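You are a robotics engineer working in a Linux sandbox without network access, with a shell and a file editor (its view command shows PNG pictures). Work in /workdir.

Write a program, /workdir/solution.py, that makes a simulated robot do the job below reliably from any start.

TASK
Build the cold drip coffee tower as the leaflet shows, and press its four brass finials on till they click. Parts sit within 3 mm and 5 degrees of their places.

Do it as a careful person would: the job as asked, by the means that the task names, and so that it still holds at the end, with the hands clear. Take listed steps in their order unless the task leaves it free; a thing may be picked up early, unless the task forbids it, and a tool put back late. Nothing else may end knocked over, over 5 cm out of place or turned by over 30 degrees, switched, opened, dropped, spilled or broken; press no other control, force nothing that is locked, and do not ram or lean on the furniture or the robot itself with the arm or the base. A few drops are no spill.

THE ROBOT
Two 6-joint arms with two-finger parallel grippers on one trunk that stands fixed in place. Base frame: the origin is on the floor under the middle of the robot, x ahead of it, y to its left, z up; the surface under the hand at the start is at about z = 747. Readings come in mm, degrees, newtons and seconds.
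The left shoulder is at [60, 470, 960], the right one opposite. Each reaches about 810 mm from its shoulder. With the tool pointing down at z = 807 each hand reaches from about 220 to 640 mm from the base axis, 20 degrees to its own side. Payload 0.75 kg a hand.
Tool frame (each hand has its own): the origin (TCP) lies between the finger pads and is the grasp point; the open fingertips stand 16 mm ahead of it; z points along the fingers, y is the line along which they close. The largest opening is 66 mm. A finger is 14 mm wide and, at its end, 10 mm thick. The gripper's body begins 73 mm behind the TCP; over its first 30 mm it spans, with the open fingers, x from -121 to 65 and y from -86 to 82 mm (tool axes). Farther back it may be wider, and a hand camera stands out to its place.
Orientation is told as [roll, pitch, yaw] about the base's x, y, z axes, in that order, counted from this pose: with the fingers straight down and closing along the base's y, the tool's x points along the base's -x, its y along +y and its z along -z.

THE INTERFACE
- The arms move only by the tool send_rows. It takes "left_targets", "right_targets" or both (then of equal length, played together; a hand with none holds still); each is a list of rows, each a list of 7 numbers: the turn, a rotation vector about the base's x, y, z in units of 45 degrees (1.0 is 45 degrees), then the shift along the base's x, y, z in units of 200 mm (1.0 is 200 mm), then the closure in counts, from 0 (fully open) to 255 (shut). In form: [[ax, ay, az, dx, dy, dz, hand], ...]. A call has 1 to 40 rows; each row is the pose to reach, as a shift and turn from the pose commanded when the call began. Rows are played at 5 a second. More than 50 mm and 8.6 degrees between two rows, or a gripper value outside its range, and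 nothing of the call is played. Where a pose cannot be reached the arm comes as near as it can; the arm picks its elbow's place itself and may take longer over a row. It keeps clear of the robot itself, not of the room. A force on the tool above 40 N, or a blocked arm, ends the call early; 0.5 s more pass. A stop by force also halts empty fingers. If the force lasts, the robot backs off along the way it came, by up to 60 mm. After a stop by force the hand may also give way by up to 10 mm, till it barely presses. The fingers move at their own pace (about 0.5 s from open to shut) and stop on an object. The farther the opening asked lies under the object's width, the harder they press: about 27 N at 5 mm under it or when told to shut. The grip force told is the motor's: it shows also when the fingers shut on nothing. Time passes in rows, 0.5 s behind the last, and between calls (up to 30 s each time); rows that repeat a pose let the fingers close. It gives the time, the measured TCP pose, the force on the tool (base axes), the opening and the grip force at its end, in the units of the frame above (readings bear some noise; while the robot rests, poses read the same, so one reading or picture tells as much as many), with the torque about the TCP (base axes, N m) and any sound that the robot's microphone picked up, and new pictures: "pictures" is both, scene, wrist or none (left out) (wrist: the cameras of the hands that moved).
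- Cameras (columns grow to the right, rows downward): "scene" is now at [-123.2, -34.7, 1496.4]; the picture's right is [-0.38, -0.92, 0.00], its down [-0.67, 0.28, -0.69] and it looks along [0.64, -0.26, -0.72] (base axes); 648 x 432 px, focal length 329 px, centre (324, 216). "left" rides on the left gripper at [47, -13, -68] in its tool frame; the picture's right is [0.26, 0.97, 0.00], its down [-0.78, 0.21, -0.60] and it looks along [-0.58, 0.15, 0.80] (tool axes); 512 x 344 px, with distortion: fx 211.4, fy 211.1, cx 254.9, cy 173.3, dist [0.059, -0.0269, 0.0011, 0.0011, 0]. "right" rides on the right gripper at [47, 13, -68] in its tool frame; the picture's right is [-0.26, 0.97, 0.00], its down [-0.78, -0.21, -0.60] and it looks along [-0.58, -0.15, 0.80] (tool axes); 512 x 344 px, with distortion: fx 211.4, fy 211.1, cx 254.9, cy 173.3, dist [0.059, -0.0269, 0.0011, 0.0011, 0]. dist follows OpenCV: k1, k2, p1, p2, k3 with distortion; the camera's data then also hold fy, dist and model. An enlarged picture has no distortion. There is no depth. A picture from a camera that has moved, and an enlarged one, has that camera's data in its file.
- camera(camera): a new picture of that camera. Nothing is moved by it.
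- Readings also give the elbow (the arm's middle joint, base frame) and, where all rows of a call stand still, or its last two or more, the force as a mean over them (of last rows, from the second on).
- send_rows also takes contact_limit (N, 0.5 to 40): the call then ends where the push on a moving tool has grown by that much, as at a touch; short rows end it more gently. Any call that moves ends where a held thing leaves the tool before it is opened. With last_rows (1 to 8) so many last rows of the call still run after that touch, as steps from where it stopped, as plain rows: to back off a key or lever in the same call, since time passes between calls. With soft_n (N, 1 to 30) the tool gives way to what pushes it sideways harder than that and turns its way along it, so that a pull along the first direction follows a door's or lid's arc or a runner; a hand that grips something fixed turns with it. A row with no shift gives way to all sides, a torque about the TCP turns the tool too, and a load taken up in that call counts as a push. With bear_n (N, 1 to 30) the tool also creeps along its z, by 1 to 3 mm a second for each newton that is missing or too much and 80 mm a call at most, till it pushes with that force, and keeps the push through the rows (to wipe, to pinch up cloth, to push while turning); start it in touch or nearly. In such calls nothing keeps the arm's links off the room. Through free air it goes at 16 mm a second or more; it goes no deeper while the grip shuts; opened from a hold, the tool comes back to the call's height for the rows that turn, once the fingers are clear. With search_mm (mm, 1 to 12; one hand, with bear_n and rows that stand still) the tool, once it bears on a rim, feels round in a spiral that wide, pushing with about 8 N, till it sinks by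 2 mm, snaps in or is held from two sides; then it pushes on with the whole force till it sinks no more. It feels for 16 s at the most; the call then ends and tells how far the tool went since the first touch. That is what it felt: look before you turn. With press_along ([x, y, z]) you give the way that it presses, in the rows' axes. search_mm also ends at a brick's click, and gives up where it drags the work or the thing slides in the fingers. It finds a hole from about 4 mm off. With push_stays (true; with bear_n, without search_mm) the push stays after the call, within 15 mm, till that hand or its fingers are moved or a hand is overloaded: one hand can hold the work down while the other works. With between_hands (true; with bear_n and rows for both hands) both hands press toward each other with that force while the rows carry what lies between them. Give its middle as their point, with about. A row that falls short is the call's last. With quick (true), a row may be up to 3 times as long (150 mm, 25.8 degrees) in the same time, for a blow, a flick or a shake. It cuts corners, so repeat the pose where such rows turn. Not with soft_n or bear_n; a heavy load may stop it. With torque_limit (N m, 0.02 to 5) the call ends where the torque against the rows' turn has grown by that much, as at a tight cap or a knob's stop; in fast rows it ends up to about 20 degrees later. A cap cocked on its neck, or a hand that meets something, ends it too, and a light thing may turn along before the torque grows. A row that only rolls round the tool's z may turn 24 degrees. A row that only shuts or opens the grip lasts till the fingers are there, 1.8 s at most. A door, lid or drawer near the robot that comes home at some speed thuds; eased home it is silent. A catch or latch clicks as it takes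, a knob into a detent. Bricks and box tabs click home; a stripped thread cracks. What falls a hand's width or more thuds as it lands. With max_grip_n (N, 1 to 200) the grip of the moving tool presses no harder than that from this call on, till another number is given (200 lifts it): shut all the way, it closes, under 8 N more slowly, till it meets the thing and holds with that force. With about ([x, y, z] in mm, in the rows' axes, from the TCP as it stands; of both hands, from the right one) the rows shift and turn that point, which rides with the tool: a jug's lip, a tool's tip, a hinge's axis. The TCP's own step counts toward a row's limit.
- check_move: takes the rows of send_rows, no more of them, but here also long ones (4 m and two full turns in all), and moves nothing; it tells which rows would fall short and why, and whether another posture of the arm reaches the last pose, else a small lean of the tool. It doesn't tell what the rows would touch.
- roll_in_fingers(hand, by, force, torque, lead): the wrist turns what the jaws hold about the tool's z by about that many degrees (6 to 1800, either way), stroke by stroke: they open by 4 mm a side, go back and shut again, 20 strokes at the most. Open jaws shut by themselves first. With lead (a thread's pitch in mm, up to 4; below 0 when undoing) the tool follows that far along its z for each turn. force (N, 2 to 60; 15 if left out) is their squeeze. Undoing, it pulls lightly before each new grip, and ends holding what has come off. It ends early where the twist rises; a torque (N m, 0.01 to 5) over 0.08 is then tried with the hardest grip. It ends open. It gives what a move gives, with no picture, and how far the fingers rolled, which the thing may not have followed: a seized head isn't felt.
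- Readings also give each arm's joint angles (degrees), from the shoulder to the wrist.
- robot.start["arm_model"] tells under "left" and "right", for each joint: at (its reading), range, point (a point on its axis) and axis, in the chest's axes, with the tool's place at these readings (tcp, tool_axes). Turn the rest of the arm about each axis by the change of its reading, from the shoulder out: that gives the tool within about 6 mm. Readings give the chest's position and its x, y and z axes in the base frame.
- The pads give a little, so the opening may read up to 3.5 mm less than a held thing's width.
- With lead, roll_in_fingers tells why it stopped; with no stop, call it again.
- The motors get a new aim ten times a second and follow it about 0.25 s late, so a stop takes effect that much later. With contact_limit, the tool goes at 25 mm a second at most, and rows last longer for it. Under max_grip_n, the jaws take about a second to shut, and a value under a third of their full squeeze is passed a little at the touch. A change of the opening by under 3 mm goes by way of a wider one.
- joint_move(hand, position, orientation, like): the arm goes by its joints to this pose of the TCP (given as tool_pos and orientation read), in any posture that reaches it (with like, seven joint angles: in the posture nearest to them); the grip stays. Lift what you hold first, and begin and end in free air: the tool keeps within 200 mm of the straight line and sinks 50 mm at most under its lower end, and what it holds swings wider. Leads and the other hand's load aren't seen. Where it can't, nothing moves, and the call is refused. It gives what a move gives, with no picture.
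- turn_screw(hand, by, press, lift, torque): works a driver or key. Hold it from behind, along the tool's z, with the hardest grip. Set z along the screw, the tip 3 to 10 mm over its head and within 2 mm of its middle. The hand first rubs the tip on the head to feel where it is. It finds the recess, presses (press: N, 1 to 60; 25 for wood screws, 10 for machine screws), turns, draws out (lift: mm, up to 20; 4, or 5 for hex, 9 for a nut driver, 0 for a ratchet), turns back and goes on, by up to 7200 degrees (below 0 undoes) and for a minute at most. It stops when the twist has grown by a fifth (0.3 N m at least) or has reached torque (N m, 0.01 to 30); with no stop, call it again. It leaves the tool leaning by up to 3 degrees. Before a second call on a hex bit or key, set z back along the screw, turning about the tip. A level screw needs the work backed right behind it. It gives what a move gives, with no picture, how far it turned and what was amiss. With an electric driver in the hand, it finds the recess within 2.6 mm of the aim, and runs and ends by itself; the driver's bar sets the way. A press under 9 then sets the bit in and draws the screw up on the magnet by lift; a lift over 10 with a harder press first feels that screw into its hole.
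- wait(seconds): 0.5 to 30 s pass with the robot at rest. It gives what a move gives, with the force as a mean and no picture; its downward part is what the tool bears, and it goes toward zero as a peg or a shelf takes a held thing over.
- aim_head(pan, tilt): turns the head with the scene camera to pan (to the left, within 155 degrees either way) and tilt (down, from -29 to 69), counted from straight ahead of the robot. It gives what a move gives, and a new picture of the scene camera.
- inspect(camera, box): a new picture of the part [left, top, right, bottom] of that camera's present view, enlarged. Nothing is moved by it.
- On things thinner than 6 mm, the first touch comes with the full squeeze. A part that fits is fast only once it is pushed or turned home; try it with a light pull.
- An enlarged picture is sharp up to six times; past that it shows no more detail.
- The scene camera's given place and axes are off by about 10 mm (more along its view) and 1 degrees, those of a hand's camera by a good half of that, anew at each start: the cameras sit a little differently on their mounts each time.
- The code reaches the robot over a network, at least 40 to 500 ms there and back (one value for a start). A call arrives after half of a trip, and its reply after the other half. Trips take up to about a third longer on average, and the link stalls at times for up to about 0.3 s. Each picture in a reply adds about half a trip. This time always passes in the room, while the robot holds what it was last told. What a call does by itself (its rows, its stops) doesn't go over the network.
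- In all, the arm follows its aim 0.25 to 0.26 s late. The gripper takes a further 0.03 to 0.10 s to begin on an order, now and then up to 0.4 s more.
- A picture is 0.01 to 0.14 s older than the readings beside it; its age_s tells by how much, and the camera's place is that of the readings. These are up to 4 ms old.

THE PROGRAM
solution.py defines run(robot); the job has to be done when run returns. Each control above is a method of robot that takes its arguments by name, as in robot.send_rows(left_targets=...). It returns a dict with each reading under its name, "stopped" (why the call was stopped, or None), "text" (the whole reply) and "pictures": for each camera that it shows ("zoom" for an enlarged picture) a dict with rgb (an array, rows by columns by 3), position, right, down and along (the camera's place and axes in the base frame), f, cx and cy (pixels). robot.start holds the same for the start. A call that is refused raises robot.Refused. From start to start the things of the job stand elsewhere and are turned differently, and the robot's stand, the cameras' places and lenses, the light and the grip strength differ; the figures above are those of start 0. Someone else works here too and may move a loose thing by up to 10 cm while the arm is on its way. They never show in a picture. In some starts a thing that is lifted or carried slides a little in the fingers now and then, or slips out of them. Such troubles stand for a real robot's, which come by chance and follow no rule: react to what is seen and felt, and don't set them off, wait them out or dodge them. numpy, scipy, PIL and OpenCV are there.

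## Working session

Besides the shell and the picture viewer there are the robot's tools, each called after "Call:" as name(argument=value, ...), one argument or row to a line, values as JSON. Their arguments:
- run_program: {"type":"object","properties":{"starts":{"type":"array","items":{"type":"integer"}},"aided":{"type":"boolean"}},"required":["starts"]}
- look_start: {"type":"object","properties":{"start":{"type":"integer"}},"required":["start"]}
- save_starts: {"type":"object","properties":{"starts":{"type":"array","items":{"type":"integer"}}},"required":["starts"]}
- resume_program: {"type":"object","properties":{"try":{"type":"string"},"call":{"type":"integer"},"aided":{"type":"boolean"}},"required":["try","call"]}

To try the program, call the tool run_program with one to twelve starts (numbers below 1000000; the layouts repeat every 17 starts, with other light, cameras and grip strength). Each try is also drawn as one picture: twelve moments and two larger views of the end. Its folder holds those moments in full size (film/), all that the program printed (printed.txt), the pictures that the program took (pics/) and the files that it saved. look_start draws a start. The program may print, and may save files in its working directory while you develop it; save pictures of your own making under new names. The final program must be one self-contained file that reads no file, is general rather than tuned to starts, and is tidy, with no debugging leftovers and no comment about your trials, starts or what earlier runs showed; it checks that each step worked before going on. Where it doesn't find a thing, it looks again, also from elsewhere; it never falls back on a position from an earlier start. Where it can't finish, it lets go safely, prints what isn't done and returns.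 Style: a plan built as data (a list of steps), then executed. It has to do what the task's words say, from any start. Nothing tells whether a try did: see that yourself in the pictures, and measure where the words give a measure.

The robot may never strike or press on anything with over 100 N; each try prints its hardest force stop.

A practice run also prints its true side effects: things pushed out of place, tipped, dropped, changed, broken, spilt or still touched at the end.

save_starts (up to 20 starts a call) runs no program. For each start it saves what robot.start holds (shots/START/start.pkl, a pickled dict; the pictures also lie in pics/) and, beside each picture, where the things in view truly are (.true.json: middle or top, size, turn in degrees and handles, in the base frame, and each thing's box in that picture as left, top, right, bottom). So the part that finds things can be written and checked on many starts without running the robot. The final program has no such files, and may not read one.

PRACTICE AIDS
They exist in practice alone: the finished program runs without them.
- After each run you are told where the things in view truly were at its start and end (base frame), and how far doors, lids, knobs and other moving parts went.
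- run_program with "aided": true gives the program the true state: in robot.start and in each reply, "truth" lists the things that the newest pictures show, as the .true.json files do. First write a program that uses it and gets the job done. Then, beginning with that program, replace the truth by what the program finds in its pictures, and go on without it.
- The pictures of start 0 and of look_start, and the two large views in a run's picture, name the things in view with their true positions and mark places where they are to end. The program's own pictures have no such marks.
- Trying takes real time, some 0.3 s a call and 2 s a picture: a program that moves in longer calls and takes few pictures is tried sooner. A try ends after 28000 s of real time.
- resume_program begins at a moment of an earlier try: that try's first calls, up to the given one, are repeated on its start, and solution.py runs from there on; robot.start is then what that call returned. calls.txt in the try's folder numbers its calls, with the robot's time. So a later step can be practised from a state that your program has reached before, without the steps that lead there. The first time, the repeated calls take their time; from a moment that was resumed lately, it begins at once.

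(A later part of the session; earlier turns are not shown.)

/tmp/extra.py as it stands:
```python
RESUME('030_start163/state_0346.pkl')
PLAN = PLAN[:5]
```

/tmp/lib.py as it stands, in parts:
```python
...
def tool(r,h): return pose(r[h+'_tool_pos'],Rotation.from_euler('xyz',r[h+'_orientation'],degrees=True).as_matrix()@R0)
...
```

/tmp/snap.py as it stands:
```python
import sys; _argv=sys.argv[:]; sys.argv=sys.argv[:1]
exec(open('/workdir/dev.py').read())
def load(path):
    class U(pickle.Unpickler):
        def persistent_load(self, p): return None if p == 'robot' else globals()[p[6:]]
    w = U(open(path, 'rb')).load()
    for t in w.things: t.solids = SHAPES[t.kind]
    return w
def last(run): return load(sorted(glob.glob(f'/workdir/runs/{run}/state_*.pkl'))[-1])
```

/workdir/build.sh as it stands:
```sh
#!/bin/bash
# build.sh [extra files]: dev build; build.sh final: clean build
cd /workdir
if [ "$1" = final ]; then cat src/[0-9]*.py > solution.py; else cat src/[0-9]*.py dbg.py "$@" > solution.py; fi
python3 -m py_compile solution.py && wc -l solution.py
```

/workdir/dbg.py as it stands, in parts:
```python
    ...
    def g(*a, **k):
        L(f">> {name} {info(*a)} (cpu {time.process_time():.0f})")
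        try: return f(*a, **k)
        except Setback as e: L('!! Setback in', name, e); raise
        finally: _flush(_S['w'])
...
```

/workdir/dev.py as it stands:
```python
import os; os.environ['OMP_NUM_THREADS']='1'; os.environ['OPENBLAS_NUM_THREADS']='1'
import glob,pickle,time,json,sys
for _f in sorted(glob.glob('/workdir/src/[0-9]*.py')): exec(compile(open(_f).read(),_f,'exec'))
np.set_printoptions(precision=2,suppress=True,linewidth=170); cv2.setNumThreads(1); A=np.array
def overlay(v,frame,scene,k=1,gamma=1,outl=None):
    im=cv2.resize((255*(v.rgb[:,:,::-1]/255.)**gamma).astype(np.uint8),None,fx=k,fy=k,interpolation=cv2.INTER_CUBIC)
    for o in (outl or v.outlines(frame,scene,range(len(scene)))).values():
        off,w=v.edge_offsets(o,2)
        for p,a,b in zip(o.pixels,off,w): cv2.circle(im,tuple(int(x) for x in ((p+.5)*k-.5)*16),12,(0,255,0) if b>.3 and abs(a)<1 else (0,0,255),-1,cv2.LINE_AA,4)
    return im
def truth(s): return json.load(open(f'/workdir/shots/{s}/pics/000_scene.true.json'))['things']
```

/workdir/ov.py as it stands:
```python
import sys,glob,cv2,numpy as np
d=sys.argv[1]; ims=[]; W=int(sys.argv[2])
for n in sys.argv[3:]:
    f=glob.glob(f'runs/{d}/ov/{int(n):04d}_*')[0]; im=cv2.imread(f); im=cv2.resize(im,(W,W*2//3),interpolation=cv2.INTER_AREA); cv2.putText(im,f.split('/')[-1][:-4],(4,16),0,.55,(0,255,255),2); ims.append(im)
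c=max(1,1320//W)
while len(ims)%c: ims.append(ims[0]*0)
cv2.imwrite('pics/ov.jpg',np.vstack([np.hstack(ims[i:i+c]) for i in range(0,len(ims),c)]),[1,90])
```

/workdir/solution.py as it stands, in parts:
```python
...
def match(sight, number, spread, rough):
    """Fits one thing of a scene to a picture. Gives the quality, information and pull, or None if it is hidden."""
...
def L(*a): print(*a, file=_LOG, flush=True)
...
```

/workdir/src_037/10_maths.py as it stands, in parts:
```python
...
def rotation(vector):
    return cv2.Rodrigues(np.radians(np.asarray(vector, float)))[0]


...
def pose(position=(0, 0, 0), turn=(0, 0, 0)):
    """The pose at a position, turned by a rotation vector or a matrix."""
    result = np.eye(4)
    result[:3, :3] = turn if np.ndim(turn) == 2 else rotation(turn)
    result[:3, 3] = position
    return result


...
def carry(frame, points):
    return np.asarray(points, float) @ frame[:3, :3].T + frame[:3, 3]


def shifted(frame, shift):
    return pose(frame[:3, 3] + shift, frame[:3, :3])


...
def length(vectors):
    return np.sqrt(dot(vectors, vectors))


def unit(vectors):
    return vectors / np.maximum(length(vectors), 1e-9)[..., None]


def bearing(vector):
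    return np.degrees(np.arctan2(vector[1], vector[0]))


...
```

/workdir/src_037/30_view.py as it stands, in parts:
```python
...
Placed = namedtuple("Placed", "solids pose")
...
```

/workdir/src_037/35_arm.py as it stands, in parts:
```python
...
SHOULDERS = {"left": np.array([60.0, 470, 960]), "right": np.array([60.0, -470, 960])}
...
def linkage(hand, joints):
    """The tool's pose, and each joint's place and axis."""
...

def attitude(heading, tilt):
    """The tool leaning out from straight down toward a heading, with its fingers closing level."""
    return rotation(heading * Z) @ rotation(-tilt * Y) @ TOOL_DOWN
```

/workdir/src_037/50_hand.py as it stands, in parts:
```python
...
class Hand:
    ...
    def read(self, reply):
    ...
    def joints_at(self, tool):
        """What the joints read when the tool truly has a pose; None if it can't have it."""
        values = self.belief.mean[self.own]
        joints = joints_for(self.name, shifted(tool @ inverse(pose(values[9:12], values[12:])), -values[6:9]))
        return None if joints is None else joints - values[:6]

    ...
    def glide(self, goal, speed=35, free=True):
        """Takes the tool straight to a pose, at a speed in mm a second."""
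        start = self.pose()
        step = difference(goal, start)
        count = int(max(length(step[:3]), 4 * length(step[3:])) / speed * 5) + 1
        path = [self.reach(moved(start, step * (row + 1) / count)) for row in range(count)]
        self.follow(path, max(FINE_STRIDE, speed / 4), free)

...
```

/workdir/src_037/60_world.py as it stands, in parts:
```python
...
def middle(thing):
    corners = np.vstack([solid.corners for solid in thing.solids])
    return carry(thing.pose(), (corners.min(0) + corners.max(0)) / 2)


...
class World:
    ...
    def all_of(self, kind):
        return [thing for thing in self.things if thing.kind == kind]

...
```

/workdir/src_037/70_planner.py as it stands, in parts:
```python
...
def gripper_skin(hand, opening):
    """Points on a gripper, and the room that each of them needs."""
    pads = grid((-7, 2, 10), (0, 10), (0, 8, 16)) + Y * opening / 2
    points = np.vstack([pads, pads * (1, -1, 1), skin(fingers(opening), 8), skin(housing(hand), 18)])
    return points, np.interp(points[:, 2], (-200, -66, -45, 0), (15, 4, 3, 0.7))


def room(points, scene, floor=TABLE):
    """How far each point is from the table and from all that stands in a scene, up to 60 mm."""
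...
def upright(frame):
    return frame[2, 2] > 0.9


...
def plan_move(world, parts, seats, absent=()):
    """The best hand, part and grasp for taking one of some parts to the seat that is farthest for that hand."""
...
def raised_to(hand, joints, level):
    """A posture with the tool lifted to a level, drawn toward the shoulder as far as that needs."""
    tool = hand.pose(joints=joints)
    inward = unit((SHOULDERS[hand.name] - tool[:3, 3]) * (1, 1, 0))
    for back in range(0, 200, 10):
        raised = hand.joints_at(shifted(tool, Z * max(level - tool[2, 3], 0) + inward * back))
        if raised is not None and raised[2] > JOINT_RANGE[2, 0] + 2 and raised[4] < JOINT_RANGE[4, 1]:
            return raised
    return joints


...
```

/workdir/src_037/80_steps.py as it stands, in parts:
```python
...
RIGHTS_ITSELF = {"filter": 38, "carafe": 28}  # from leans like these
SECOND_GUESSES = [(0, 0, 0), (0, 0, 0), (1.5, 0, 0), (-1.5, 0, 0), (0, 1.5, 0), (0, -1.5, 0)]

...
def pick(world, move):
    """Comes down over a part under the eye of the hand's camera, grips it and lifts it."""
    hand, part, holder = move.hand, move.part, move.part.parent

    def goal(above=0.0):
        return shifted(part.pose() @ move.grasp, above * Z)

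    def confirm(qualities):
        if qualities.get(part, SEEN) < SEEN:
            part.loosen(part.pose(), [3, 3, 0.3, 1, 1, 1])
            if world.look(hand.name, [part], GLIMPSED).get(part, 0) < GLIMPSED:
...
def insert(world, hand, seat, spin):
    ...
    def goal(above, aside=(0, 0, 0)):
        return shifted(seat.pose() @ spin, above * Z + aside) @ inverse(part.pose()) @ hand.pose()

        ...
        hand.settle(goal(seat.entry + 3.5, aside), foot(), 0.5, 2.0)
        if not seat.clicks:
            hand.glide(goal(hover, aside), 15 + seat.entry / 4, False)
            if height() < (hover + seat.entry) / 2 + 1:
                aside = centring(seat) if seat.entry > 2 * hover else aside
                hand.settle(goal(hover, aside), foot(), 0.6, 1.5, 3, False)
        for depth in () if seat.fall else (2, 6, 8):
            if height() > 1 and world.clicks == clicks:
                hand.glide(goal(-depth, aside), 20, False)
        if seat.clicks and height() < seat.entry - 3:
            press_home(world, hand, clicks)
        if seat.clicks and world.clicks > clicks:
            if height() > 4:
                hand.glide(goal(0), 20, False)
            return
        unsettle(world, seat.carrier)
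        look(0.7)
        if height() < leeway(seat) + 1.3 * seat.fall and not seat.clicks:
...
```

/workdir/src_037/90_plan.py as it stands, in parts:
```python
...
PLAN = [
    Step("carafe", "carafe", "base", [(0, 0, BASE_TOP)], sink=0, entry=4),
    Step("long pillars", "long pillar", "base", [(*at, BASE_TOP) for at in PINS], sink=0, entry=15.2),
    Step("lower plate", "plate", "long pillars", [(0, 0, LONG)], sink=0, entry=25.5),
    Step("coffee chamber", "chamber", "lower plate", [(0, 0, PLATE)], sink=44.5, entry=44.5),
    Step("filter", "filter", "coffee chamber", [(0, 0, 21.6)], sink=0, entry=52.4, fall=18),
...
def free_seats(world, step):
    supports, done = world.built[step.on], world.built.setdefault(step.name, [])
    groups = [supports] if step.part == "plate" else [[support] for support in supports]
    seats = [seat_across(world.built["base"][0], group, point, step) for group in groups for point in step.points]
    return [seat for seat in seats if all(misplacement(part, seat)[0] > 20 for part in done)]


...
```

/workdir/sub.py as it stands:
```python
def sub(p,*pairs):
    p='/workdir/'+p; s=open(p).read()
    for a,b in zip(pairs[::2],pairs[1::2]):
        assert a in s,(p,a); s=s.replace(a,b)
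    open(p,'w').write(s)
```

```bash
cd /workdir; cat > /tmp/t.py <<'E'
exec(open('/tmp/snap.py').read())
import collections
R=collections.defaultdict(list)
for run in sorted(glob.glob('/workdir/runs/03[67]_start*')):
    D=pickle.load(open(run+'/moves.pkl','rb'))
    for d in D:
        if d['held'] and d['free'] is False and d['path'] is not None and d['held']!='finial':
            h=d['hand']; g=linkage(h,d['path'][-1])[0][:3,3]; e=linkage(h,d['q'])[0][:3,3]; s=linkage(h,d['q0'])[0][:3,3]
            if g[2]<s[2]-1.5 and abs(s[2]-g[2])<12:
                out=unit((e-SHOULDERS[h])*(1,1,0))
                R[d['held']].append((e[2]-g[2],(e-g)@out,(e-g)@np.cross(Z,out),d['F'][2]))
for k,v in R.items():
    v=A(v); print(k,len(v))
    for lo,hi in ((-5,1),(1,3),(3,5.5),(5.5,8),(8,14)):
        m=(v[:,0]>=lo)&(v[:,0]<hi)
        if m.sum()>1: print('   short by',lo,hi,m.sum(),'out %.2f +- %.2f  side %.2f  F %.1f'%(v[m,1].mean(),v[m,1].std(),v[m,2].mean(),v[m,3].mean()))
O=collections.defaultdict(list)
for run in sorted(glob.glob('/workdir/runs/03[567]_start*')):
    w=last(run.split('/')[-1]); b=w.built['base'][0].pose()
    for k,v in w.built.items():
        O[k].append(np.mean([middle(t) for t in v],0)[:2]-b[:2,3]-(np.mean([middle(t)[2] for t in v])-747)*b[:2,2])
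for k,v in O.items():
    v=A(v); print(k,v.mean(0),v.std(0),np.sort(length(v))[-4:])
E
python3 /tmp/t.py
```

```text
carafe 107
   short by -5 1 27 out -0.22 +- 0.77  side -0.24  F 3.4
   short by 1 3 5 out 1.34 +- 0.29  side -0.16  F 5.1
   short by 3 5.5 27 out 1.16 +- 0.45  side -0.18  F 8.9
   short by 5.5 8 23 out 1.62 +- 0.39  side -0.16  F 12.7
   short by 8 14 25 out 2.37 +- 0.80  side -0.05  F 13.8
long pillar 139
   short by -5 1 15 out 0.31 +- 0.59  side 0.11  F 4.9
   short by 1 3 110 out 0.56 +- 0.53  side 0.07  F 5.1
   short by 3 5.5 13 out 0.85 +- 0.51  side -0.12  F 3.1
plate 67
   short by -5 1 9 out 0.15 +- 0.40  side 0.19  F 2.3
   short by 1 3 44 out 0.64 +- 0.61  side -0.08  F 5.0
   short by 3 5.5 5 out -0.07 +- 0.74  side -0.09  F 0.5
   short by 5.5 8 8 out 1.79 +- 0.73  side 0.31  F 11.2
chamber 39
   short by -5 1 2 out -0.12 +- 0.10  side 0.28  F 2.8
   short by 1 3 16 out 0.79 +- 0.65  side -0.16  F 6.7
   short by 3 5.5 8 out 0.76 +- 1.13  side -0.18  F 5.0
   short by 5.5 8 7 out 1.70 +- 1.16  side -0.24  F 7.8
   short by 8 14 6 out 2.33 +- 1.05  side -0.15  F 8.0
short pillar 119
   short by -5 1 12 out 0.04 +- 0.59  side 0.03  F 1.1
   short by 1 3 90 out 0.73 +- 0.61  side 0.13  F 5.7
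   short by 3 5.5 6 out 0.88 +- 0.93  side -0.17  F 6.1
   short by 5.5 8 6 out 1.70 +- 0.87  side 0.03  F 9.7
   short by 8 14 5 out 2.12 +- 0.42  side 0.18  F 10.8
jar 38
   short by -5 1 3 out 0.18 +- 0.32  side -0.14  F 2.2
   short by 1 3 24 out 0.45 +- 0.71  side -0.08  F 4.0
   short by 3 5.5 4 out 1.24 +- 0.88  side -0.17  F 5.7
   short by 5.5 8 2 out 1.09 +- 0.37  side -0.14  F 6.9
   short by 8 14 5 out 2.07 +- 0.83  side -0.35  F 12.2
lid 73
   short by -5 1 21 out -0.11 +- 0.48  side 0.12  F 2.8
   short by 1 3 23 out 0.25 +- 0.78  side -0.11  F 5.4
   short by 3 5.5 11 out 0.27 +- 0.65  side -0.01  F 6.2
   short by 5.5 8 13 out 0.58 +- 0.93  side -0.15  F 8.5
   short by 8 14 5 out 1.27 +- 0.66  side 0.17  F 7.8
needle 54
   short by -5 1 5 out 0.15 +- 0.52  side -0.16  F -0.4
   short by 1 3 16 out 0.71 +- 0.65  side 0.34  F 6.6
   short by 3 5.5 10 out 0.24 +- 0.59  side -0.05  F 5.5
   short by 5.5 8 11 out 1.26 +- 0.76  side 0.26  F 10.6
   short by 8 14 12 out 1.61 +- 0.39  side 0.18  F 11.4
filter 1
base [0. 0.] [0. 0.] [0. 0. 0. 0.]
carafe [0.84 0.76] [0.33 0.39] [1.52 1.58 1.6  1.68]
long pillars [0.62 0.04] [0.31 0.38] [1.11 1.14 1.31 1.47]
lower plate [ 0.49 -0.31] [0.49 0.78] [1.6  1.78 2.03 2.16]
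coffee chamber [0.7  0.17] [0.59 0.66] [1.59 1.75 1.97 2.45]
filter [-0.62 -0.01] [0.58 0.61] [1.54 1.64 1.85 1.92]
short pillars [ 0.31 -0.08] [0.43 0.42] [1.22 1.24 1.32 1.4 ]
upper plate [ 0.4 -0.2] [0.45 0.54] [1.34 1.35 1.39 1.84]
finials [ 0.47 -0.08] [0.32 0.51] [1.12 1.13 1.15 1.81]
water jar [0.5  0.17] [0.41 0.57] [1.22 1.26 1.41 2.62]
lid [0.38 0.42] [0.37 0.53] [1.17 1.17 1.45 2.51]
needle [0.71 0.4 ] [0.56 0.65] [1.74 1.78 1.84 2.03]
```

```bash
cd /workdir; grep -n -E "^>> |!!|==|guesses|joint " runs/037_start215/log.txt | awk '/bring coffee/{p=1} /bring filter/{p=0} p' | cut -c1-185
```

```text
325:>> bring coffee chamber (cpu 209)
328:>> pick chamber right tilt 41 h 60 jaw 60 cost 2.5 at [ 703.1 -167.5  747.4] (cpu 210)
343:!! Setback in pick the right arm was stopped: stopped in row 12 (right hand): the held thing left the tool; the commanded pose is now the measured one
344:!! Setback in bring the right arm was stopped: stopped in row 12 (right hand): the held thing left the tool; the commanded pose is now the measured one
348:>> find_again chamber (cpu 211)
351:  guesses [297] scene 0.68[ 710. -168.  747.]L0 0.48[ 739. -173.  821.]L180 0.36[ 688. -163.  765.]L78 0.29[ 684. -162.  775.]L90 0.02[ 705. -167.  805.]L1 (cpu 224)
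352:>> pin_down [ 710.5 -167.9  784. ]
355:  guesses [298] scene 0.66[ 711. -168.  747.]L0 0.45[ 739. -173.  821.]L180 0.34[ 688. -163.  765.]L78 0.30[ 684. -162.  775.]L90 0.20[ 783. -181.  775.]L90 (cpu 227)
356:  guesses [301] right 0.74[ 710. -168.  747.]L0 0.53[ 724. -161.  821.]L180 0.22[ 765. -144.  775.]L90 0.20[ 762. -117.  765.]L78 0.02[ 705. -167.  805.]L1 (cpu 232)
357:    joint 0.70 [ 711. -168.  747.]L0
358:    joint 0.17 [ 739. -173.  821.]L180
359:    joint 0.24 [ 688. -163.  765.]L78
360:    joint 0.20 [ 684. -162.  775.]L90
361:    joint 0.71 [ 710. -168.  747.]L0
362:    joint 0.27 [ 724. -161.  821.]L180
363:    joint 0.11 [ 765. -144.  775.]L90
364:    joint 0.09 [ 762. -117.  765.]L78
366:  == pinned True [ 710. -168.  747.]L0
367:>> bring coffee chamber (cpu 234)
369:>> pick chamber right tilt 41 h 60 jaw 60 cost 2.6 at [ 709.8 -167.7  747.1] (cpu 235)
374:!! Setback in pick the chamber is not where it was
375:!! Setback in bring the chamber is not where it was
379:>> find_again chamber (cpu 235)
382:  guesses [312] scene 0.63[ 678. -320.  765.]L78 0.47[ 707. -232.  775.]L90 0.44[ 665. -315.  775.]L90 0.32[ 715. -240.  765.]L78 0.14[ 712. -265.  821.]L180 (cpu 246)
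383:>> pin_down [ 685.3 -284.2  772.8]
388:  guesses [313] scene 0.65[ 679. -320.  765.]L78 0.46[ 707. -233.  775.]L90 0.45[ 665. -315.  775.]L90 0.34[ 717. -241.  765.]L78 0.15[ 677. -240.  765.]L78 (cpu 250)
389:  guesses [316] right 0.77[ 677. -320.  765.]L78 0.37[ 671. -322.  775.]L90 0.32[ 702. -231.  775.]L90 0.31[ 705. -235.  765.]L78 0.00[ 710. -168.  747.]L0 (cpu 253)
390:  guesses [319] right 0.77[ 678. -320.  765.]L78 0.47[ 699. -229.  775.]L90 0.45[ 675. -321.  775.]L90 0.32[ 702. -233.  765.]L78 0.13[ 682. -289.  747.]L0 (cpu 256)
391:    joint 0.72 [ 679. -320.  765.]L78
392:    joint 0.41 [ 707. -233.  775.]L90
393:    joint 0.38 [ 665. -315.  775.]L90
394:    joint 0.26 [ 717. -241.  765.]L78
395:    joint 0.73 [ 677. -320.  765.]L78
396:    joint 0.38 [ 671. -322.  775.]L90
397:    joint 0.41 [ 702. -231.  775.]L90
398:    joint 0.32 [ 705. -235.  765.]L78
399:    joint 0.72 [ 678. -320.  765.]L78
400:    joint 0.40 [ 699. -229.  775.]L90
401:    joint 0.42 [ 675. -321.  775.]L90
402:    joint 0.31 [ 702. -233.  765.]L78
404:  == pinned True [ 678. -319.  764.]L76
405:>> bring coffee chamber (cpu 260)
406:>> in_the_way chamber (cpu 267)
408:>> pick chamber right tilt 70 h 60 jaw 60 cost 16.2 at [ 678.3 -319.1  763.7] (cpu 293)
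423:!! Setback in pick the chamber is not where it was
424:!! Setback in bring the chamber is not where it was
429:>> find_again chamber (cpu 295)
432:  guesses [341] scene 0.69[ 679. -319.  765.]L78 0.68[ 678. -319.  764.]L76 0.50[ 705. -231.  775.]L90 0.40[ 667. -323.  775.]L90 0.38[ 714. -240.  765.]L78 (cpu 306)
433:>> pin_down [ 685.  -283.8  772.8]
438:  guesses [342] scene 0.68[ 678. -319.  764.]L76 0.68[ 679. -320.  765.]L78 0.52[ 707. -232.  775.]L90 0.37[ 714. -239.  765.]L78 0.36[ 668. -323.  775.]L90 (cpu 310)
439:  guesses [345] right 0.76[ 678. -320.  765.]L78 0.74[ 678. -319.  764.]L76 0.41[ 673. -322.  775.]L90 0.33[ 704. -234.  765.]L78 0.29[ 701. -230.  775.]L90 (cpu 314)
440:  guesses [348] right 0.80[ 679. -320.  765.]L78 0.76[ 678. -319.  764.]L76 0.47[ 699. -229.  775.]L90 0.47[ 676. -321.  775.]L90 0.39[ 698. -232.  765.]L78 (cpu 317)
441:    joint 0.73 [ 678. -319.  764.]L76
442:    joint 0.73 [ 679. -320.  765.]L78
443:    joint 0.41 [ 707. -232.  775.]L90
444:    joint 0.29 [ 714. -239.  765.]L78
445:    joint 0.74 [ 678. -320.  765.]L78
446:    joint 0.73 [ 678. -319.  764.]L76
447:    joint 0.41 [ 673. -322.  775.]L90
448:    joint 0.35 [ 704. -234.  765.]L78
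449:    joint 0.75 [ 679. -320.  765.]L78
450:    joint 0.73 [ 678. -319.  764.]L76
451:    joint 0.41 [ 699. -229.  775.]L90
452:    joint 0.41 [ 676. -321.  775.]L90
454:  == pinned True [ 679. -319.  764.]L78
455:>> bring coffee chamber (cpu 321)
456:>> in_the_way chamber (cpu 327)
458:>> pick chamber right tilt 70 h 60 jaw 51 cost 15.2 at [ 679.4 -319.5  764.1] (cpu 341)
471:>> place chamber seat [477.    6.6 838.7] (cpu 342)
478:  == held chamber q0.61 part-seat [-1.5 -7.4 57.9] lean 5.4 corr [-6.7 -1.8 -5.5 -1.8  3.   0.6]
483:  == held chamber q0.66 part-seat [-0.2 -0.3 51.8] lean 0.6 corr [-6.8 -1.6 -5.6 -1.7  3.1  0.6]
494:  == held chamber q0.79 part-seat [0.1 1.3 1.3] lean 0.5 corr [-7.6 -1.3 -5.6 -1.3  4.   0.8]
501:  == FREE chamber q0.74 part-seat [0.  1.3 0.8] lean 0.2 corr [ 0.7  0.2  0.8 -0.4  0.1 -0.1]
```

```bash
cd /workdir; grep -n "SHOULDERS\[hand.name\]" src/*.py
```

```text
src/70_planner.py:98:    wrist = tool[:3, 3] - WRIST_TO_TOOL * tool[:3, 2] - SHOULDERS[hand.name]
src/70_planner.py:141:        seat = max(seats, key=lambda seat: length(seat.pose()[:3, 3] - SHOULDERS[hand.name]))
src/70_planner.py:163:    inward = unit((SHOULDERS[hand.name] - tool[:3, 3]) * (1, 1, 0))
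src/75_looking.py:4:    return pose((230, 1.06 * SHOULDERS[hand.name][1], 1030), TOOL_DOWN)
src/75_looking.py:15:    outward = unit((SHOULDERS[hand.name] - tower) * (1, 1, 0))
src/75_looking.py:69:            heading = bearing(base.pose()[:3, 3] - SHOULDERS[hand.name])
src/75_looking.py:77:    outward = rotation(swing * Z) @ unit((point - SHOULDERS[hand.name]) * (1, 1, 0))
src/75_looking.py:88:    hands = sorted(world.hands.values(), key=lambda hand: length(SHOULDERS[hand.name] - point))
```

```bash
cd /workdir; sed -n '369,374p;408,428p;458,471p' runs/037_start215/log.txt | cut -c1-185; ls runs/037_start215/ov | awk -F_ '$1>=324 && $1<=362' | tr '\n' ' '
```

```text
>> pick chamber right tilt 41 h 60 jaw 60 cost 2.6 at [ 709.8 -167.7  747.1] (cpu 235)
#303 t614 send r x3 p[ 566.2 -234.9 1034.9] F[12.9  6.3  7.1] g60.0 0.0  
#304 t617 send r x13 p[ 704.4 -169.2  862.5] F[-9.8 -5.8  1.8] g60.0 0.0  
  [305] right f211: hand 0.52/0.0/0.0 chamb 0.01/0.0/0.0
  [306] right f211: chamb 0.01/0.0/0.0
!! Setback in pick the chamber is not where it was
>> pick chamber right tilt 70 h 60 jaw 60 cost 16.2 at [ 678.3 -319.1  763.7] (cpu 293)
#321 t686 send r x3 p[ 601.4 -442.8 1033.1] F[-3.3 -0.2 -0.8] g60.0 0.0  
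#322 t693 send r x31 p[ 687.2 -255.6  851.2] F[-8.3 -4.8  3.1] g60.0 0.1  
  [323] right f211: hand 0.41/0.0/0.0 rack 0.44/0.8/0.1 lid 0.62/0.3/0.0 chamb 0.81/0.9/0.3
#324 t696 send r x9 p[ 684.4 -255.9  822.3] F[-2.8 -2.3  2.1] g60.0 0.0  
#325 t698 send r x4 p[ 684.3 -256.7  823.4] F[-9.9 -4.7  1. ] g60.0 0.0  
#326 t699 send r x4 p[ 684.7 -256.5  822.4] F[-4.8 -2.2  1.6] g60.0 0.0  
  [327] right f211: hand 0.43/0.0/0.0 chamb 0.80/0.5/0.1
#328 t702 send r x9 p[ 685.3 -257.5  791.3] F[-0.5 -0.7  2.9] g60.0 0.3  
  [329] right f211: hand 0.46/0.0/0.0 chamb 0.08/0.0/0.0
#330 t703 send r x4 p[ 686.3 -256.9  789.3] F[1.1 0.  3.7] g59.8 0.5  
#331 t705 send r x4 p[ 685.  -256.9  787.3] F[-17.9  -8.7   3.8] g59.7 0.6  
#332 t706 send r x5 p[ 685.3 -256.7  787.9] F[-5.8 -3.4  1.2] g59.9 0.0  
#333 t709 send r x8 p[ 685.6 -256.3  788.2] F[-8.8 -5.2  0.8] g53.1 31.0  
#334 t710 send r x3 p[ 685.5 -256.2  788.1] F[ 2.7  1.6 -0.7] g60.2 0.1  
!! Setback in pick the chamber is not where it was
!! Setback in bring the chamber is not where it was
#335 t713 wait  
#336 t714 join l x0 p[276.8 234.6 989.6] F[ 0.2  2.3 -2.6] g66.0 0.1  
#337 t717 send r x12 p[ 686.6 -256.3  832.2] F[-0.3 -0.3 -5.5] g60.2 0.0  
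#338 t718 join r x0 p[ 687.5 -256.2  836.3] F[-8.7 -4.7 -1.1] g60.2 0.0  
>> pick chamber right tilt 70 h 60 jaw 51 cost 15.2 at [ 679.4 -319.5  764.1] (cpu 341)
#350 t783 send r x3 p[ 599.6 -441.9 1034.3] F[-18.3   0.7  -6.4] g51.5 0.0  
#351 t787 send r x15 p[ 686.8 -245.9  849. ] F[2.3 2.8 3. ] g51.5 0.1  
  [352] right f211: hand 0.51/0.0/0.0 chamb 0.62/1.1/0.1
#353 t789 send r x8 p[ 687.6 -248.2  825.1] F[3.6 2.6 3.6] g51.3 0.0  
  [354] right f211: hand 0.53/0.0/0.0 chamb 0.67/0.1/0.1
#355 t792 send r x9 p[ 689.3 -248.3  793.6] F[4.1 2.3 2.2] g51.4 0.0  
  [356] right f211: hand 0.55/0.0/0.0 chamb 0.06/0.0/0.0
#357 t794 send r x5 p[ 687.6 -249.4  785.7] F[-16.9  -9.6   3.6] g51.5 0.3  
#358 t795 send r x4 p[ 687.4 -249.4  784.1] F[11.2  6.   1. ] g51.5 0.9  
#359 t797 send r x6 p[ 687.8 -249.8  786.9] F[-9.2 -4.8  1.1] g43.3 32.5  
#360 t800 send r x14 p[ 685.9 -250.5  840.3] F[-0.3 -0.4 -5.3] g43.3 32.3  
  [361] right f211: chamb 0.37/6.3/3.8
>> place chamber seat [477.    6.6 838.7] (cpu 342)
0327_right.jpg 0329_right.jpg 0344_right.jpg 0347_right.jpg 0348_right.jpg 0352_right.jpg 0354_right.jpg 0356_right.jpg 0361_right.jpg 
```

```bash
cd /workdir; python3 ov.py 037_start215 640 327 329 354 356
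```

```text
(no output)
```

View /workdir/pics/ov.jpg

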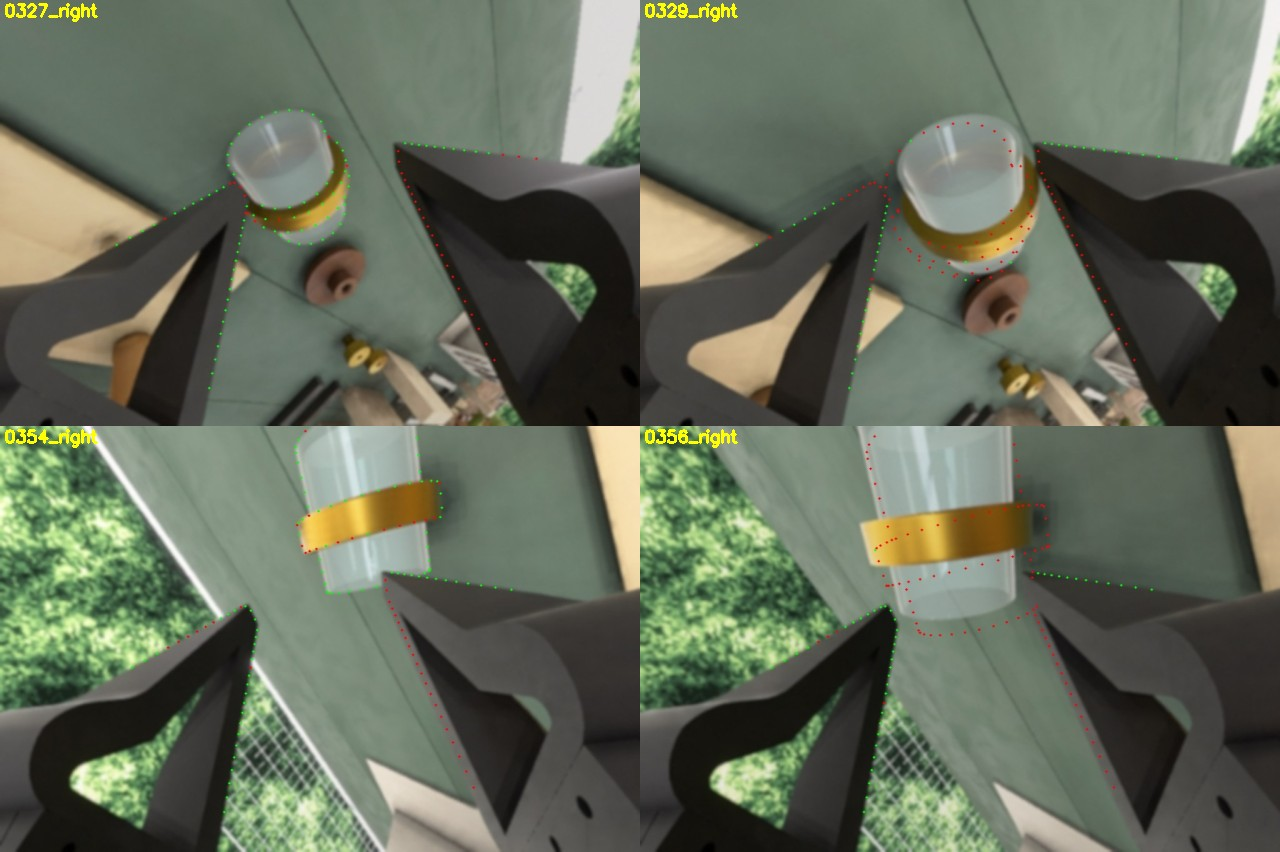

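```bash
cd /workdir; ls runs/037_start215/state_03[1-5]*; cat res.sh; cat > /tmp/t.py <<'E'
exec(open('/tmp/snap.py').read())
for f in sorted(glob.glob('/workdir/runs/037_start215/state_03[1-5]*')):
    w=load(f)
    for h in w.hands.values(): h.world=w
    st=PLAN[3]; ch=w.all_of('chamber')[0]
    if w.missing or upright(ch.pose()): continue
    m=plan_move(w,[ch],free_seats(w,st)); t=ch.pose()@m.grasp
    print(f[-8:],m.cost,m.tilt,m.jaw,m.grip,'y',t[:3,1],'z',t[:3,2],'axis',ch.pose()[:3,2])
    pts=gripper_skin(m.hand.name,m.jaw)[0]; pts=pts[pts[:,2]>-70]
    for name,d in (('vertical',Z),('square',unit(Z-t[2,1]*t[:3,1]))):
        print(name,[round(room(carry(shifted(t,a*d),pts),[Placed(ch.solids,ch.pose())],0).min(),1) for a in range(0,44,4)])
E
python3 /tmp/t.py
```

```text
runs/037_start215/state_0319.pkl
runs/037_start215/state_0338.pkl
runs/037_start215/state_0348.pkl
#!/bin/bash
# res.sh RUN NNNN [number of plan steps to keep]
cd /workdir; printf "RESUME('$1/state_$2.pkl')\nPLAN = PLAN[:${3:-99}]\n" > /tmp/extra.py; ./build.sh /tmp/extra.py
0319.pkl 16.19511144765937 70 60 Grip(width=44, floor=60, aside=0, ahead=9, cost=0) y [ 0.82 -0.29  0.49] z [ 0.44 -0.23 -0.87] axis [0.19 0.95 0.24]
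vertical [np.float64(2.1), np.float64(0.0), np.float64(0.8), np.float64(1.8), np.float64(0.6), np.float64(0.3), np.float64(0.6), np.float64(1.3), np.float64(2.6), np.float64(4.1), np.float64(5.1)]
square [np.float64(2.1), np.float64(2.0), np.float64(2.4), np.float64(3.2), np.float64(4.5), np.float64(6.1), np.float64(8.1), np.float64(10.4), np.float64(12.9), np.float64(14.3), np.float64(17.0)]
0348.pkl 13.233067444075253 70 51 Grip(width=44, floor=60, aside=0, ahead=9, cost=0) y [-0.72  0.28 -0.63] z [ 0.56 -0.29 -0.77] axis [0.18 0.96 0.22]
vertical [np.float64(2.8), np.float64(1.0), np.float64(-1.5), np.float64(-4.0), np.float64(-5.6), np.float64(-5.6), np.float64(-5.3), np.float64(-4.2), np.float64(-2.4), np.float64(-1.5), np.float64(0.8)]
square [np.float64(2.8), np.float64(3.5), np.float64(3.5), np.float64(3.8), np.float64(4.6), np.float64(5.8), np.float64(7.3), np.float64(8.5), np.float64(10.8), np.float64(12.8), np.float64(14.6)]
```

```bash
cd /workdir; python3 - <<'E'
exec(open('/workdir/sub.py').read())
sub('src/35_arm.py', '''def attitude(heading, tilt):''', '''def inward(hand, point):
    """The level direction from a point toward the shoulder of an arm."""
    return unit((SHOULDERS[hand] - point) * (1, 1, 0))


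def attitude(heading, tilt):''')
sub('src/70_planner.py', """    inward = unit((SHOULDERS[hand.name] - tool[:3, 3]) * (1, 1, 0))
    for back in range(0, 200, 10):
        raised = hand.joints_at(shifted(tool, Z * max(level - tool[2, 3], 0) + inward * back))
""", """    for back in range(0, 200, 10):
        raised = hand.joints_at(shifted(tool, Z * max(level - tool[2, 3], 0) + inward(hand.name, tool[:3, 3]) * back))
""")
sub('src/75_looking.py', """    outward = unit((SHOULDERS[hand.name] - tower) * (1, 1, 0))
    return pose([*(tower + 300 * outward)[:2], max(height + 110, 950)], attitude(bearing(-outward), 42))
""", """    away = inward(hand.name, tower)
    return pose([*(tower + 300 * away)[:2], max(height + 110, 950)], attitude(bearing(-away), 42))
""", """    outward = rotation(swing * Z) @ unit((point - SHOULDERS[hand.name]) * (1, 1, 0))
""", """    outward = rotation(swing * Z) @ -inward(hand.name, point)
""")
sub('src/80_steps.py', '''    """Comes down over a part under the eye of the hand's camera, grips it and lifts it."""
''', '''    """Comes down over a part, square to the way the fingers close and under the camera's eye, grips and lifts it."""
''', """        return shifted(part.pose() @ move.grasp, above * Z)
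""", """        tool = part.pose() @ move.grasp
        return shifted(tool, above * unit(Z - tool[2, 1] * tool[:3, 1]))
""", """                hand.glide(goal(-depth, aside), 20, False)
""", """                hand.glide(goal(-depth, aside + CREEP * depth * inward(hand.name, part.pose()[:3, 3])), 20, False)
""", """SECOND_GUESSES = """, """CREEP = 0.25  # an arm that is held up slides outward by this share of the depth that it can't sink
SECOND_GUESSES = """)
E
awk 'length>120{print FILENAME": "FNR}' src/*; grep -n "def attitude" -B8 src/35_arm.py; ./res.sh 037_start215 0319 5
```

```text
44-                     bearing(side * np.array([rest[0, 2], rest[0, 1]]))])
45-
46-
47-def inward(hand, point):
48-    """The level direction from a point toward the shoulder of an arm."""
49-    return unit((SHOULDERS[hand] - point) * (1, 1, 0))
50-
51-
52:def attitude(heading, tilt):
2170 solution.py
```

Call:
resume_program(
  try="037_start215",
  call=319,
)

```text
start 215: the program ran to its end; ended at 937 s after 129 calls; force stops 0; side effects: none; picture: runs/038_start215/film.png
truly, at the start (base frame, mm): tower base middle [474.0, 4.0, 765.0], turned -105.0 degrees; long pillar middle [606.0, -140.0, 823.0], turned -90.0 degrees; short pillar middle [554.0, -140.0, 799.0], turned -90.0 degrees; long pillar middle [606.0, -190.0, 823.0], turned -90.0 degrees; short pillar middle [554.0, -190.0, 799.0], turned -90.0 degrees; long pillar middle [606.0, -240.0, 823.0], turned -90.0 degrees; short pillar middle [554.0, -240.0, 799.0], turned -90.0 degrees; long pillar middle [606.0, -290.0, 823.0], turned -90.0 degrees; short pillar middle [554.0, -290.0, 799.0], turned -90.0 degrees; square wooden plate middle [394.0, 259.0, 766.0], turned -103.0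 degrees; square wooden plate middle [550.0, 223.0, 766.0], turned -103.0 degrees; small glass carafe middle [421.0, -426.0, 779.0], turned 6.0 degrees; coffee chamber middle [700.0, -171.0, 784.0], turned -93.0 degrees; white filter middle [335.0, -115.0, 770.0], turned -124.0 degrees; blue water jar middle [460.0, -246.0, 819.0], turned -91.0 degrees; wooden jar lid middle [655.0, -387.0, 760.0], turned -10.0 degrees
truly, at the end (base frame, mm): tower base middle [474.0, 4.0, 765.0], turned -105.0 degrees; long pillar middle [416.0, -30.0, 833.0], turned -69.0 degrees; short pillar middle [554.0, -141.0, 799.0], turned -91.0 degrees; long pillar middle [509.0, -54.0, 833.0], turned -83.0 degrees; short pillar middle [553.0, -191.0, 799.0], turned -91.0 degrees; long pillar middle [440.0, 63.0, 833.0], turned -65.0 degrees; short pillar middle [553.0, -241.0, 799.0], turned -91.0 degrees; long pillar middle [533.0, 39.0, 833.0], turned -75.0 degrees; short pillar middle [552.0, -291.0, 799.0], turned -91.0 degrees; square wooden plate middle [394.0, 259.0, 766.0], turned -103.0 degrees; square wooden plate middle [475.0, 5.0, 878.0], turned -105.0 degrees; small glass carafe middle [475.0, 5.0, 799.0], turned 12.0 degrees; coffee chamber middle [475.0, 4.0, 876.0], turned -95.0 degrees; white filter middle [474.0, 4.0, 885.0], turned -139.0 degrees; blue water jar middle [460.0, -246.0, 819.0], turned -91.0 degrees; wooden jar lid middle [655.0, -387.0, 760.0], turned -10.0 degrees
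Setback: the chamber is not where it was.
The tower is built.
calls 448 t 936.6 cpu 86 MB 155
```

```bash
cd /workdir; awk '/bring filter/{exit} 1' runs/038_start215/log.txt | grep -v joint | cut -c1-165 | head -75
```

```text
>> bring carafe (cpu 1)
>> bring long pillars (cpu 1)
>> bring lower plate (cpu 1)
>> bring coffee chamber (cpu 1)
>> in_the_way chamber (cpu 7)
#320 t682 send l x15 p[278.7 234.  992.8] F[ 1.2 -0.8  4.8] g65.5 0.0  
>> pick chamber right tilt 70 h 60 jaw 60 cost 16.2 at [ 678.3 -319.1  763.7] (cpu 30)
#321 t683 send r x3 p[ 601.4 -442.7 1032.7] F[-2.7  0.2 -0.4] g60.2 0.0  
#322 t690 send r x31 p[ 668.6 -250.   839.7] F[-4.3 -3.   3.2] g60.2 0.0  
  [323] right f211: hand 0.46/0.0/0.0 rack 0.52/0.7/0.1 lid 0.66/0.6/0.1 chamb 0.03/0.0/0.0
  [324] right f211: chamb 0.30/11.0/1.6
#325 t693 send r x8 p[ 662.9 -250.2  830.4] F[18.3  9.7 -3.3] g60.2 0.1  
#326 t695 send r x4 p[ 662.7 -251.2  830.9] F[12.2  6.6 -3.8] g60.2 0.0  
  [327] right f211: hand 0.49/0.0/0.0 chamb 0.29/0.0/0.0
  [328] right f211: chamb 0.30/1.4/0.9
#329 t697 send r x4 p[ 660.4 -251.8  829.3] F[18.1  9.3 -3.1] g60.2 0.1  
#330 t700 send r x11 p[ 677.3 -256.3  803.4] F[-16.8  -9.1   2.3] g60.2 0.0  
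  [331] right f211: hand 0.45/0.0/0.0 chamb 0.22/0.0/0.0
#332 t701 send r x5 p[ 677.1 -256.8  798.8] F[-17.9  -8.9   1.7] g60.2 0.1  
#333 t703 send r x4 p[ 677.6 -257.2  799.1] F[-17.2  -8.9   2.3] g60.2 0.1  
#334 t704 send r x4 p[ 678.6 -258.9  798.1] F[-14.3  -6.4   3.3] g60.2 0.1  
#335 t706 send r x4 p[ 678.5 -256.7  799.9] F[-10.3  -4.7   1.3] g60.2 0.1  
#336 t707 send r x4 p[ 678.9 -256.7  801.8] F[-5.1 -1.6  1.2] g60.2 0.0  
#337 t708 send r x4 p[ 677.1 -256.8  798.5] F[-9.7 -3.9  1. ] g60.2 0.0  
#338 t710 send r x4 p[ 679.2 -256.7  799. ] F[6.8 4.5 2.1] g60.2 0.1  
#339 t711 send r x4 p[ 676.4 -258.9  795.7] F[-6.6 -2.5  0. ] g60.2 0.1  
#340 t713 send r x4 p[ 677.9 -257.9  798.7] F[-8.6 -5.2  1.1] g60.2 0.1  
#341 t714 send r x4 p[ 678.1 -257.7  797.7] F[10.8  4.4 -0.1] g60.2 0.0  
#342 t716 send r x8 p[ 680.9 -254.7  807.5] F[3.2 2.6 2.7] g0.2 24.1  
#343 t719 send r x3 p[ 680.5 -254.9  807.6] F[-9.6 -5.2  0.4] g60.3 0.1  
!! Setback in pick the chamber is not where it was
!! Setback in bring the chamber is not where it was
#344 t721 wait  
#345 t722 join l x0 p[276.4 234.7 988.7] F[ 0.2  2.2 -3.2] g65.5 0.1  
#346 t725 send r x12 p[ 680.2 -254.9  851. ] F[ 0.6 -1.1 -5.5] g60.3 0.1  
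#347 t726 join r x0 p[ 680.4 -254.8  851.5] F[-0.4 -0.8 -0.9] g60.3 0.0  
>> find_again chamber (cpu 31)
#348 t730 send l x15 p[ 229.4  497.7 1031.5] F[ 1.7 -1.9 -5.9] g65.5 0.1  
#349 t735 send r x25 p[ 230.7 -499.3 1031.5] F[6.5 0.5 3.1] g60.3 0.0  
  guesses [350] scene 0.72[ 669. -334.  765.]L78 0.40[ 720. -260.  775.]L90 0.36[ 658. -330.  775.]L90 0.34[ 727. -268.  765.]L78 0.23[ 672. -320.  772.]L74 (cpu 42)
>> pin_down [ 685.3 -301.8  772.8]
#352 t750 send r x19 p[ 607.7 -323.1 1035.1] F[-18.9  -5.   -7.2] g60.3 0.2  
  [353] right f211: hand 0.65/0.0/0.0 rack 0.76/0.7/0.1 lid 0.55/0.2/0.0
#355 t754 send r x13 p[ 593.9 -457.8 1032.8] F[ 2.7  0.4 -2.9] g60.3 0.1  
  [356] right f211: hand 0.65/0.0/0.0 rack 0.63/0.4/0.1 lid 0.55/0.2/0.0 short 0.57/0.3/0.1
  guesses [351] scene 0.70[ 668. -334.  765.]L78 0.41[ 720. -260.  775.]L90 0.37[ 659. -330.  775.]L90 0.31[ 726. -267.  765.]L78 0.22[ 672. -320.  772.]L74 (cpu 45)
  guesses [354] right 0.75[ 668. -333.  765.]L78 0.38[ 665. -333.  775.]L90 0.31[ 713. -254.  765.]L78 0.31[ 711. -251.  775.]L90 0.09[ 672. -320.  772.]L74 (cpu 49)
  guesses [357] right 0.78[ 668. -333.  765.]L78 0.50[ 709. -249.  775.]L90 0.47[ 667. -333.  775.]L90 0.34[ 705. -251.  765.]L78 0.18[ 688. -289.  821.]L180 (cpu 51
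  [357] right f808: chamb 0.77/3.1/3.8
  == pinned True [ 668. -333.  765.]L76
>> bring coffee chamber (cpu 55)
#358 t777 send l x15 p[276.7 235.4 994.2] F[0.2 0.3 5.2] g65.5 0.2  
>> pick chamber right tilt 79 h 60 jaw 60 cost 9.9 at [ 668.4 -333.4  765.3] (cpu 61)
#359 t778 send r x3 p[ 593.6 -458.8 1039. ] F[ 4.4 -0.1  0.7] g60.3 0.1  
#360 t782 send r x16 p[ 673.5 -253.5  836.3] F[-3.  -1.6  4.1] g60.3 0.1  
  [361] right f211: hand 0.50/0.0/0.0 chamb 0.78/1.2/0.2
#362 t784 send r x7 p[ 673.8 -254.9  817.8] F[2.2 0.9 3.2] g60.3 0.0  
  [363] right f211: hand 0.53/0.0/0.0 chamb 0.72/0.3/0.2
#364 t787 send r x8 p[ 691.4 -266.7  790. ] F[-16.1  -6.9   3.1] g60.3 0.1  
  [365] right f211: hand 0.45/0.0/0.0 chamb 0.56/0.8/0.1
#366 t789 send r x4 p[ 693.9 -268.7  789.6] F[-9.  -4.2  3.6] g60.3 0.1  
#367 t790 send r x4 p[ 692.7 -269.2  788. ] F[-3.9 -1.7  0.9] g60.3 0.1  
#368 t792 send r x4 p[ 692.  -269.7  787.6] F[-10.6  -5.5   0.5] g60.3 0.1  
#369 t794 send r x8 p[ 693.2 -269.5  788.7] F[-4.5 -2.4  1. ] g43.2 32.0  
#370 t797 send r x14 p[ 691.5 -270.8  842. ] F[-1.5 -0.2 -6.1] g43.2 32.2  
  [371] right f211: chamb 0.48/1.6/1.9
>> place chamber seat [477.1   6.8 838.7] (cpu 62)
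#372 t808 send r x40 p[ 535.3   49.  1035.4] F[13.4  9.  -3.3] g43.2 32.0  
#373 t808 send r x1 p[ 535.2   49.  1035.6] F[13.1  8.5 -2.2] g43.2 32.2  
#374 t810 join r x0 p[ 501.1   52.8 1033.7] F[ 9.8  9.3 -4.2] g43.2 32.0  
#375 t813 send r x14 p[466.9   1.5 974. ] F[1.1 0.3 2.2] g43.2 31.9  
  [376] left f561: base 0.59/0.8/0.1 plate 0.58/0.4/0.2 caraf 0.68/0.1/0.0 long 0.58/0.2/0.1 long 0.49/0.2/0.0 long 0.65/0.2/0.0 long 0.69/0.7/0.3 chamb 0.43/1.9/0.7
  [377] scene f1388: base 0.54/0.5/0.0 plate 0.51/0.5/0.1 caraf 0.72/0.4/0.1 long 0.44/0.2/0.0 long 0.58/0.2/0.0 long 0.32/0.1/0.1 chamb 0.21/0.0/0.0
  [378] right f211: long 0.14/0.0/0.0 chamb 0.29/0.0/0.0
  == held chamber q0.42 part-seat [ 0.  -1.  63.1] lean 0.6 corr [-0.5 -1.6 -0.8  0.9  1.6  0.1]
```

```bash
cd /workdir; for f in src/*.py; do python3 - "$f" <<'E'
import sys
p=sys.argv[1]; s=open(p).read().rstrip('\n')+'\n'
open(p,'w').write(s if p.endswith('90_plan.py') else s+'\n\n')
E
done; ./build.sh final; python3 - <<'E'
import re,ast
s=open('/workdir/solution.py').read(); L=s.split('\n')
for i,l in enumerate(L):
    if len(l)>120 or l!=l.rstrip(): print('long/trailing',i+1)
    if re.match(r'(def |class |@|# ---)',l) and not L[i-1].startswith(('@',)) :
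        if not (L[i-1]=='' and L[i-2]=='' and L[i-3]!='') and not L[i-2].startswith('# ---'): print('blank',i+1,l[:50])
t=ast.parse(s)
names=[n.name for n in ast.walk(t) if isinstance(n,(ast.FunctionDef,ast.ClassDef))]+[x.id for n in t.body if isinstance(n,ast.Assign) for tt in n.targets for x in ast.walk(tt) if isinstance(x,ast.Name)]
for n in set(names):
    if len(re.findall(r'\b'+n+r'\b',s))<2: print('unused',n)
E
grep -n "#" solution.py | grep -v "# ---" | cut -c1-150; ./build.sh; rm -rf src_039; cp -r src src_039
```

```text
2042 solution.py
blank 1059 # ------------------------------------------------
unused run
88:# The colour of each material, facing up and facing sideways, counted from the table's colour:
89:# brightness, red over green and green over blue, all logarithmic.
274:# The parts that are laid out on a holder, each with its place there.
1065:# What to look for: kind, number, the yaws that it may have, and where it may be.
1140:# A way to hold a part: its width there, the height on it that the fingertips reach down to, how far aside from
1141:# its axis, how far ahead of the tool's point the fingers take it, and how little it is liked.
1155:# For a part that stands, lies or is upside down: the tool's tilts from its axis, the rolls, and the handiest tilt.
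1464:# How far from upright a part may lean when it has fallen over.
1590:# A place for a part: what it then rides with, a function that tells its pose, how far the part slides in, how far
1591:# above its rest it is let go because the fingers can't follow, and whether it must click.
1598:RIGHTS_ITSELF = {"filter": 38, "carafe": 28}  # from leans like these
1599:CREEP = 0.25  # an arm that is held up slides outward by this share of the depth that it can't sink
1907:# A step of the leaflet: its part, the earlier step whose parts carry it, the points on each of those where it rests,
1908:# and how far below such a point the part's own foot lies; the rest is as for a seat. A plate lies across all supports.
2174 solution.py
```

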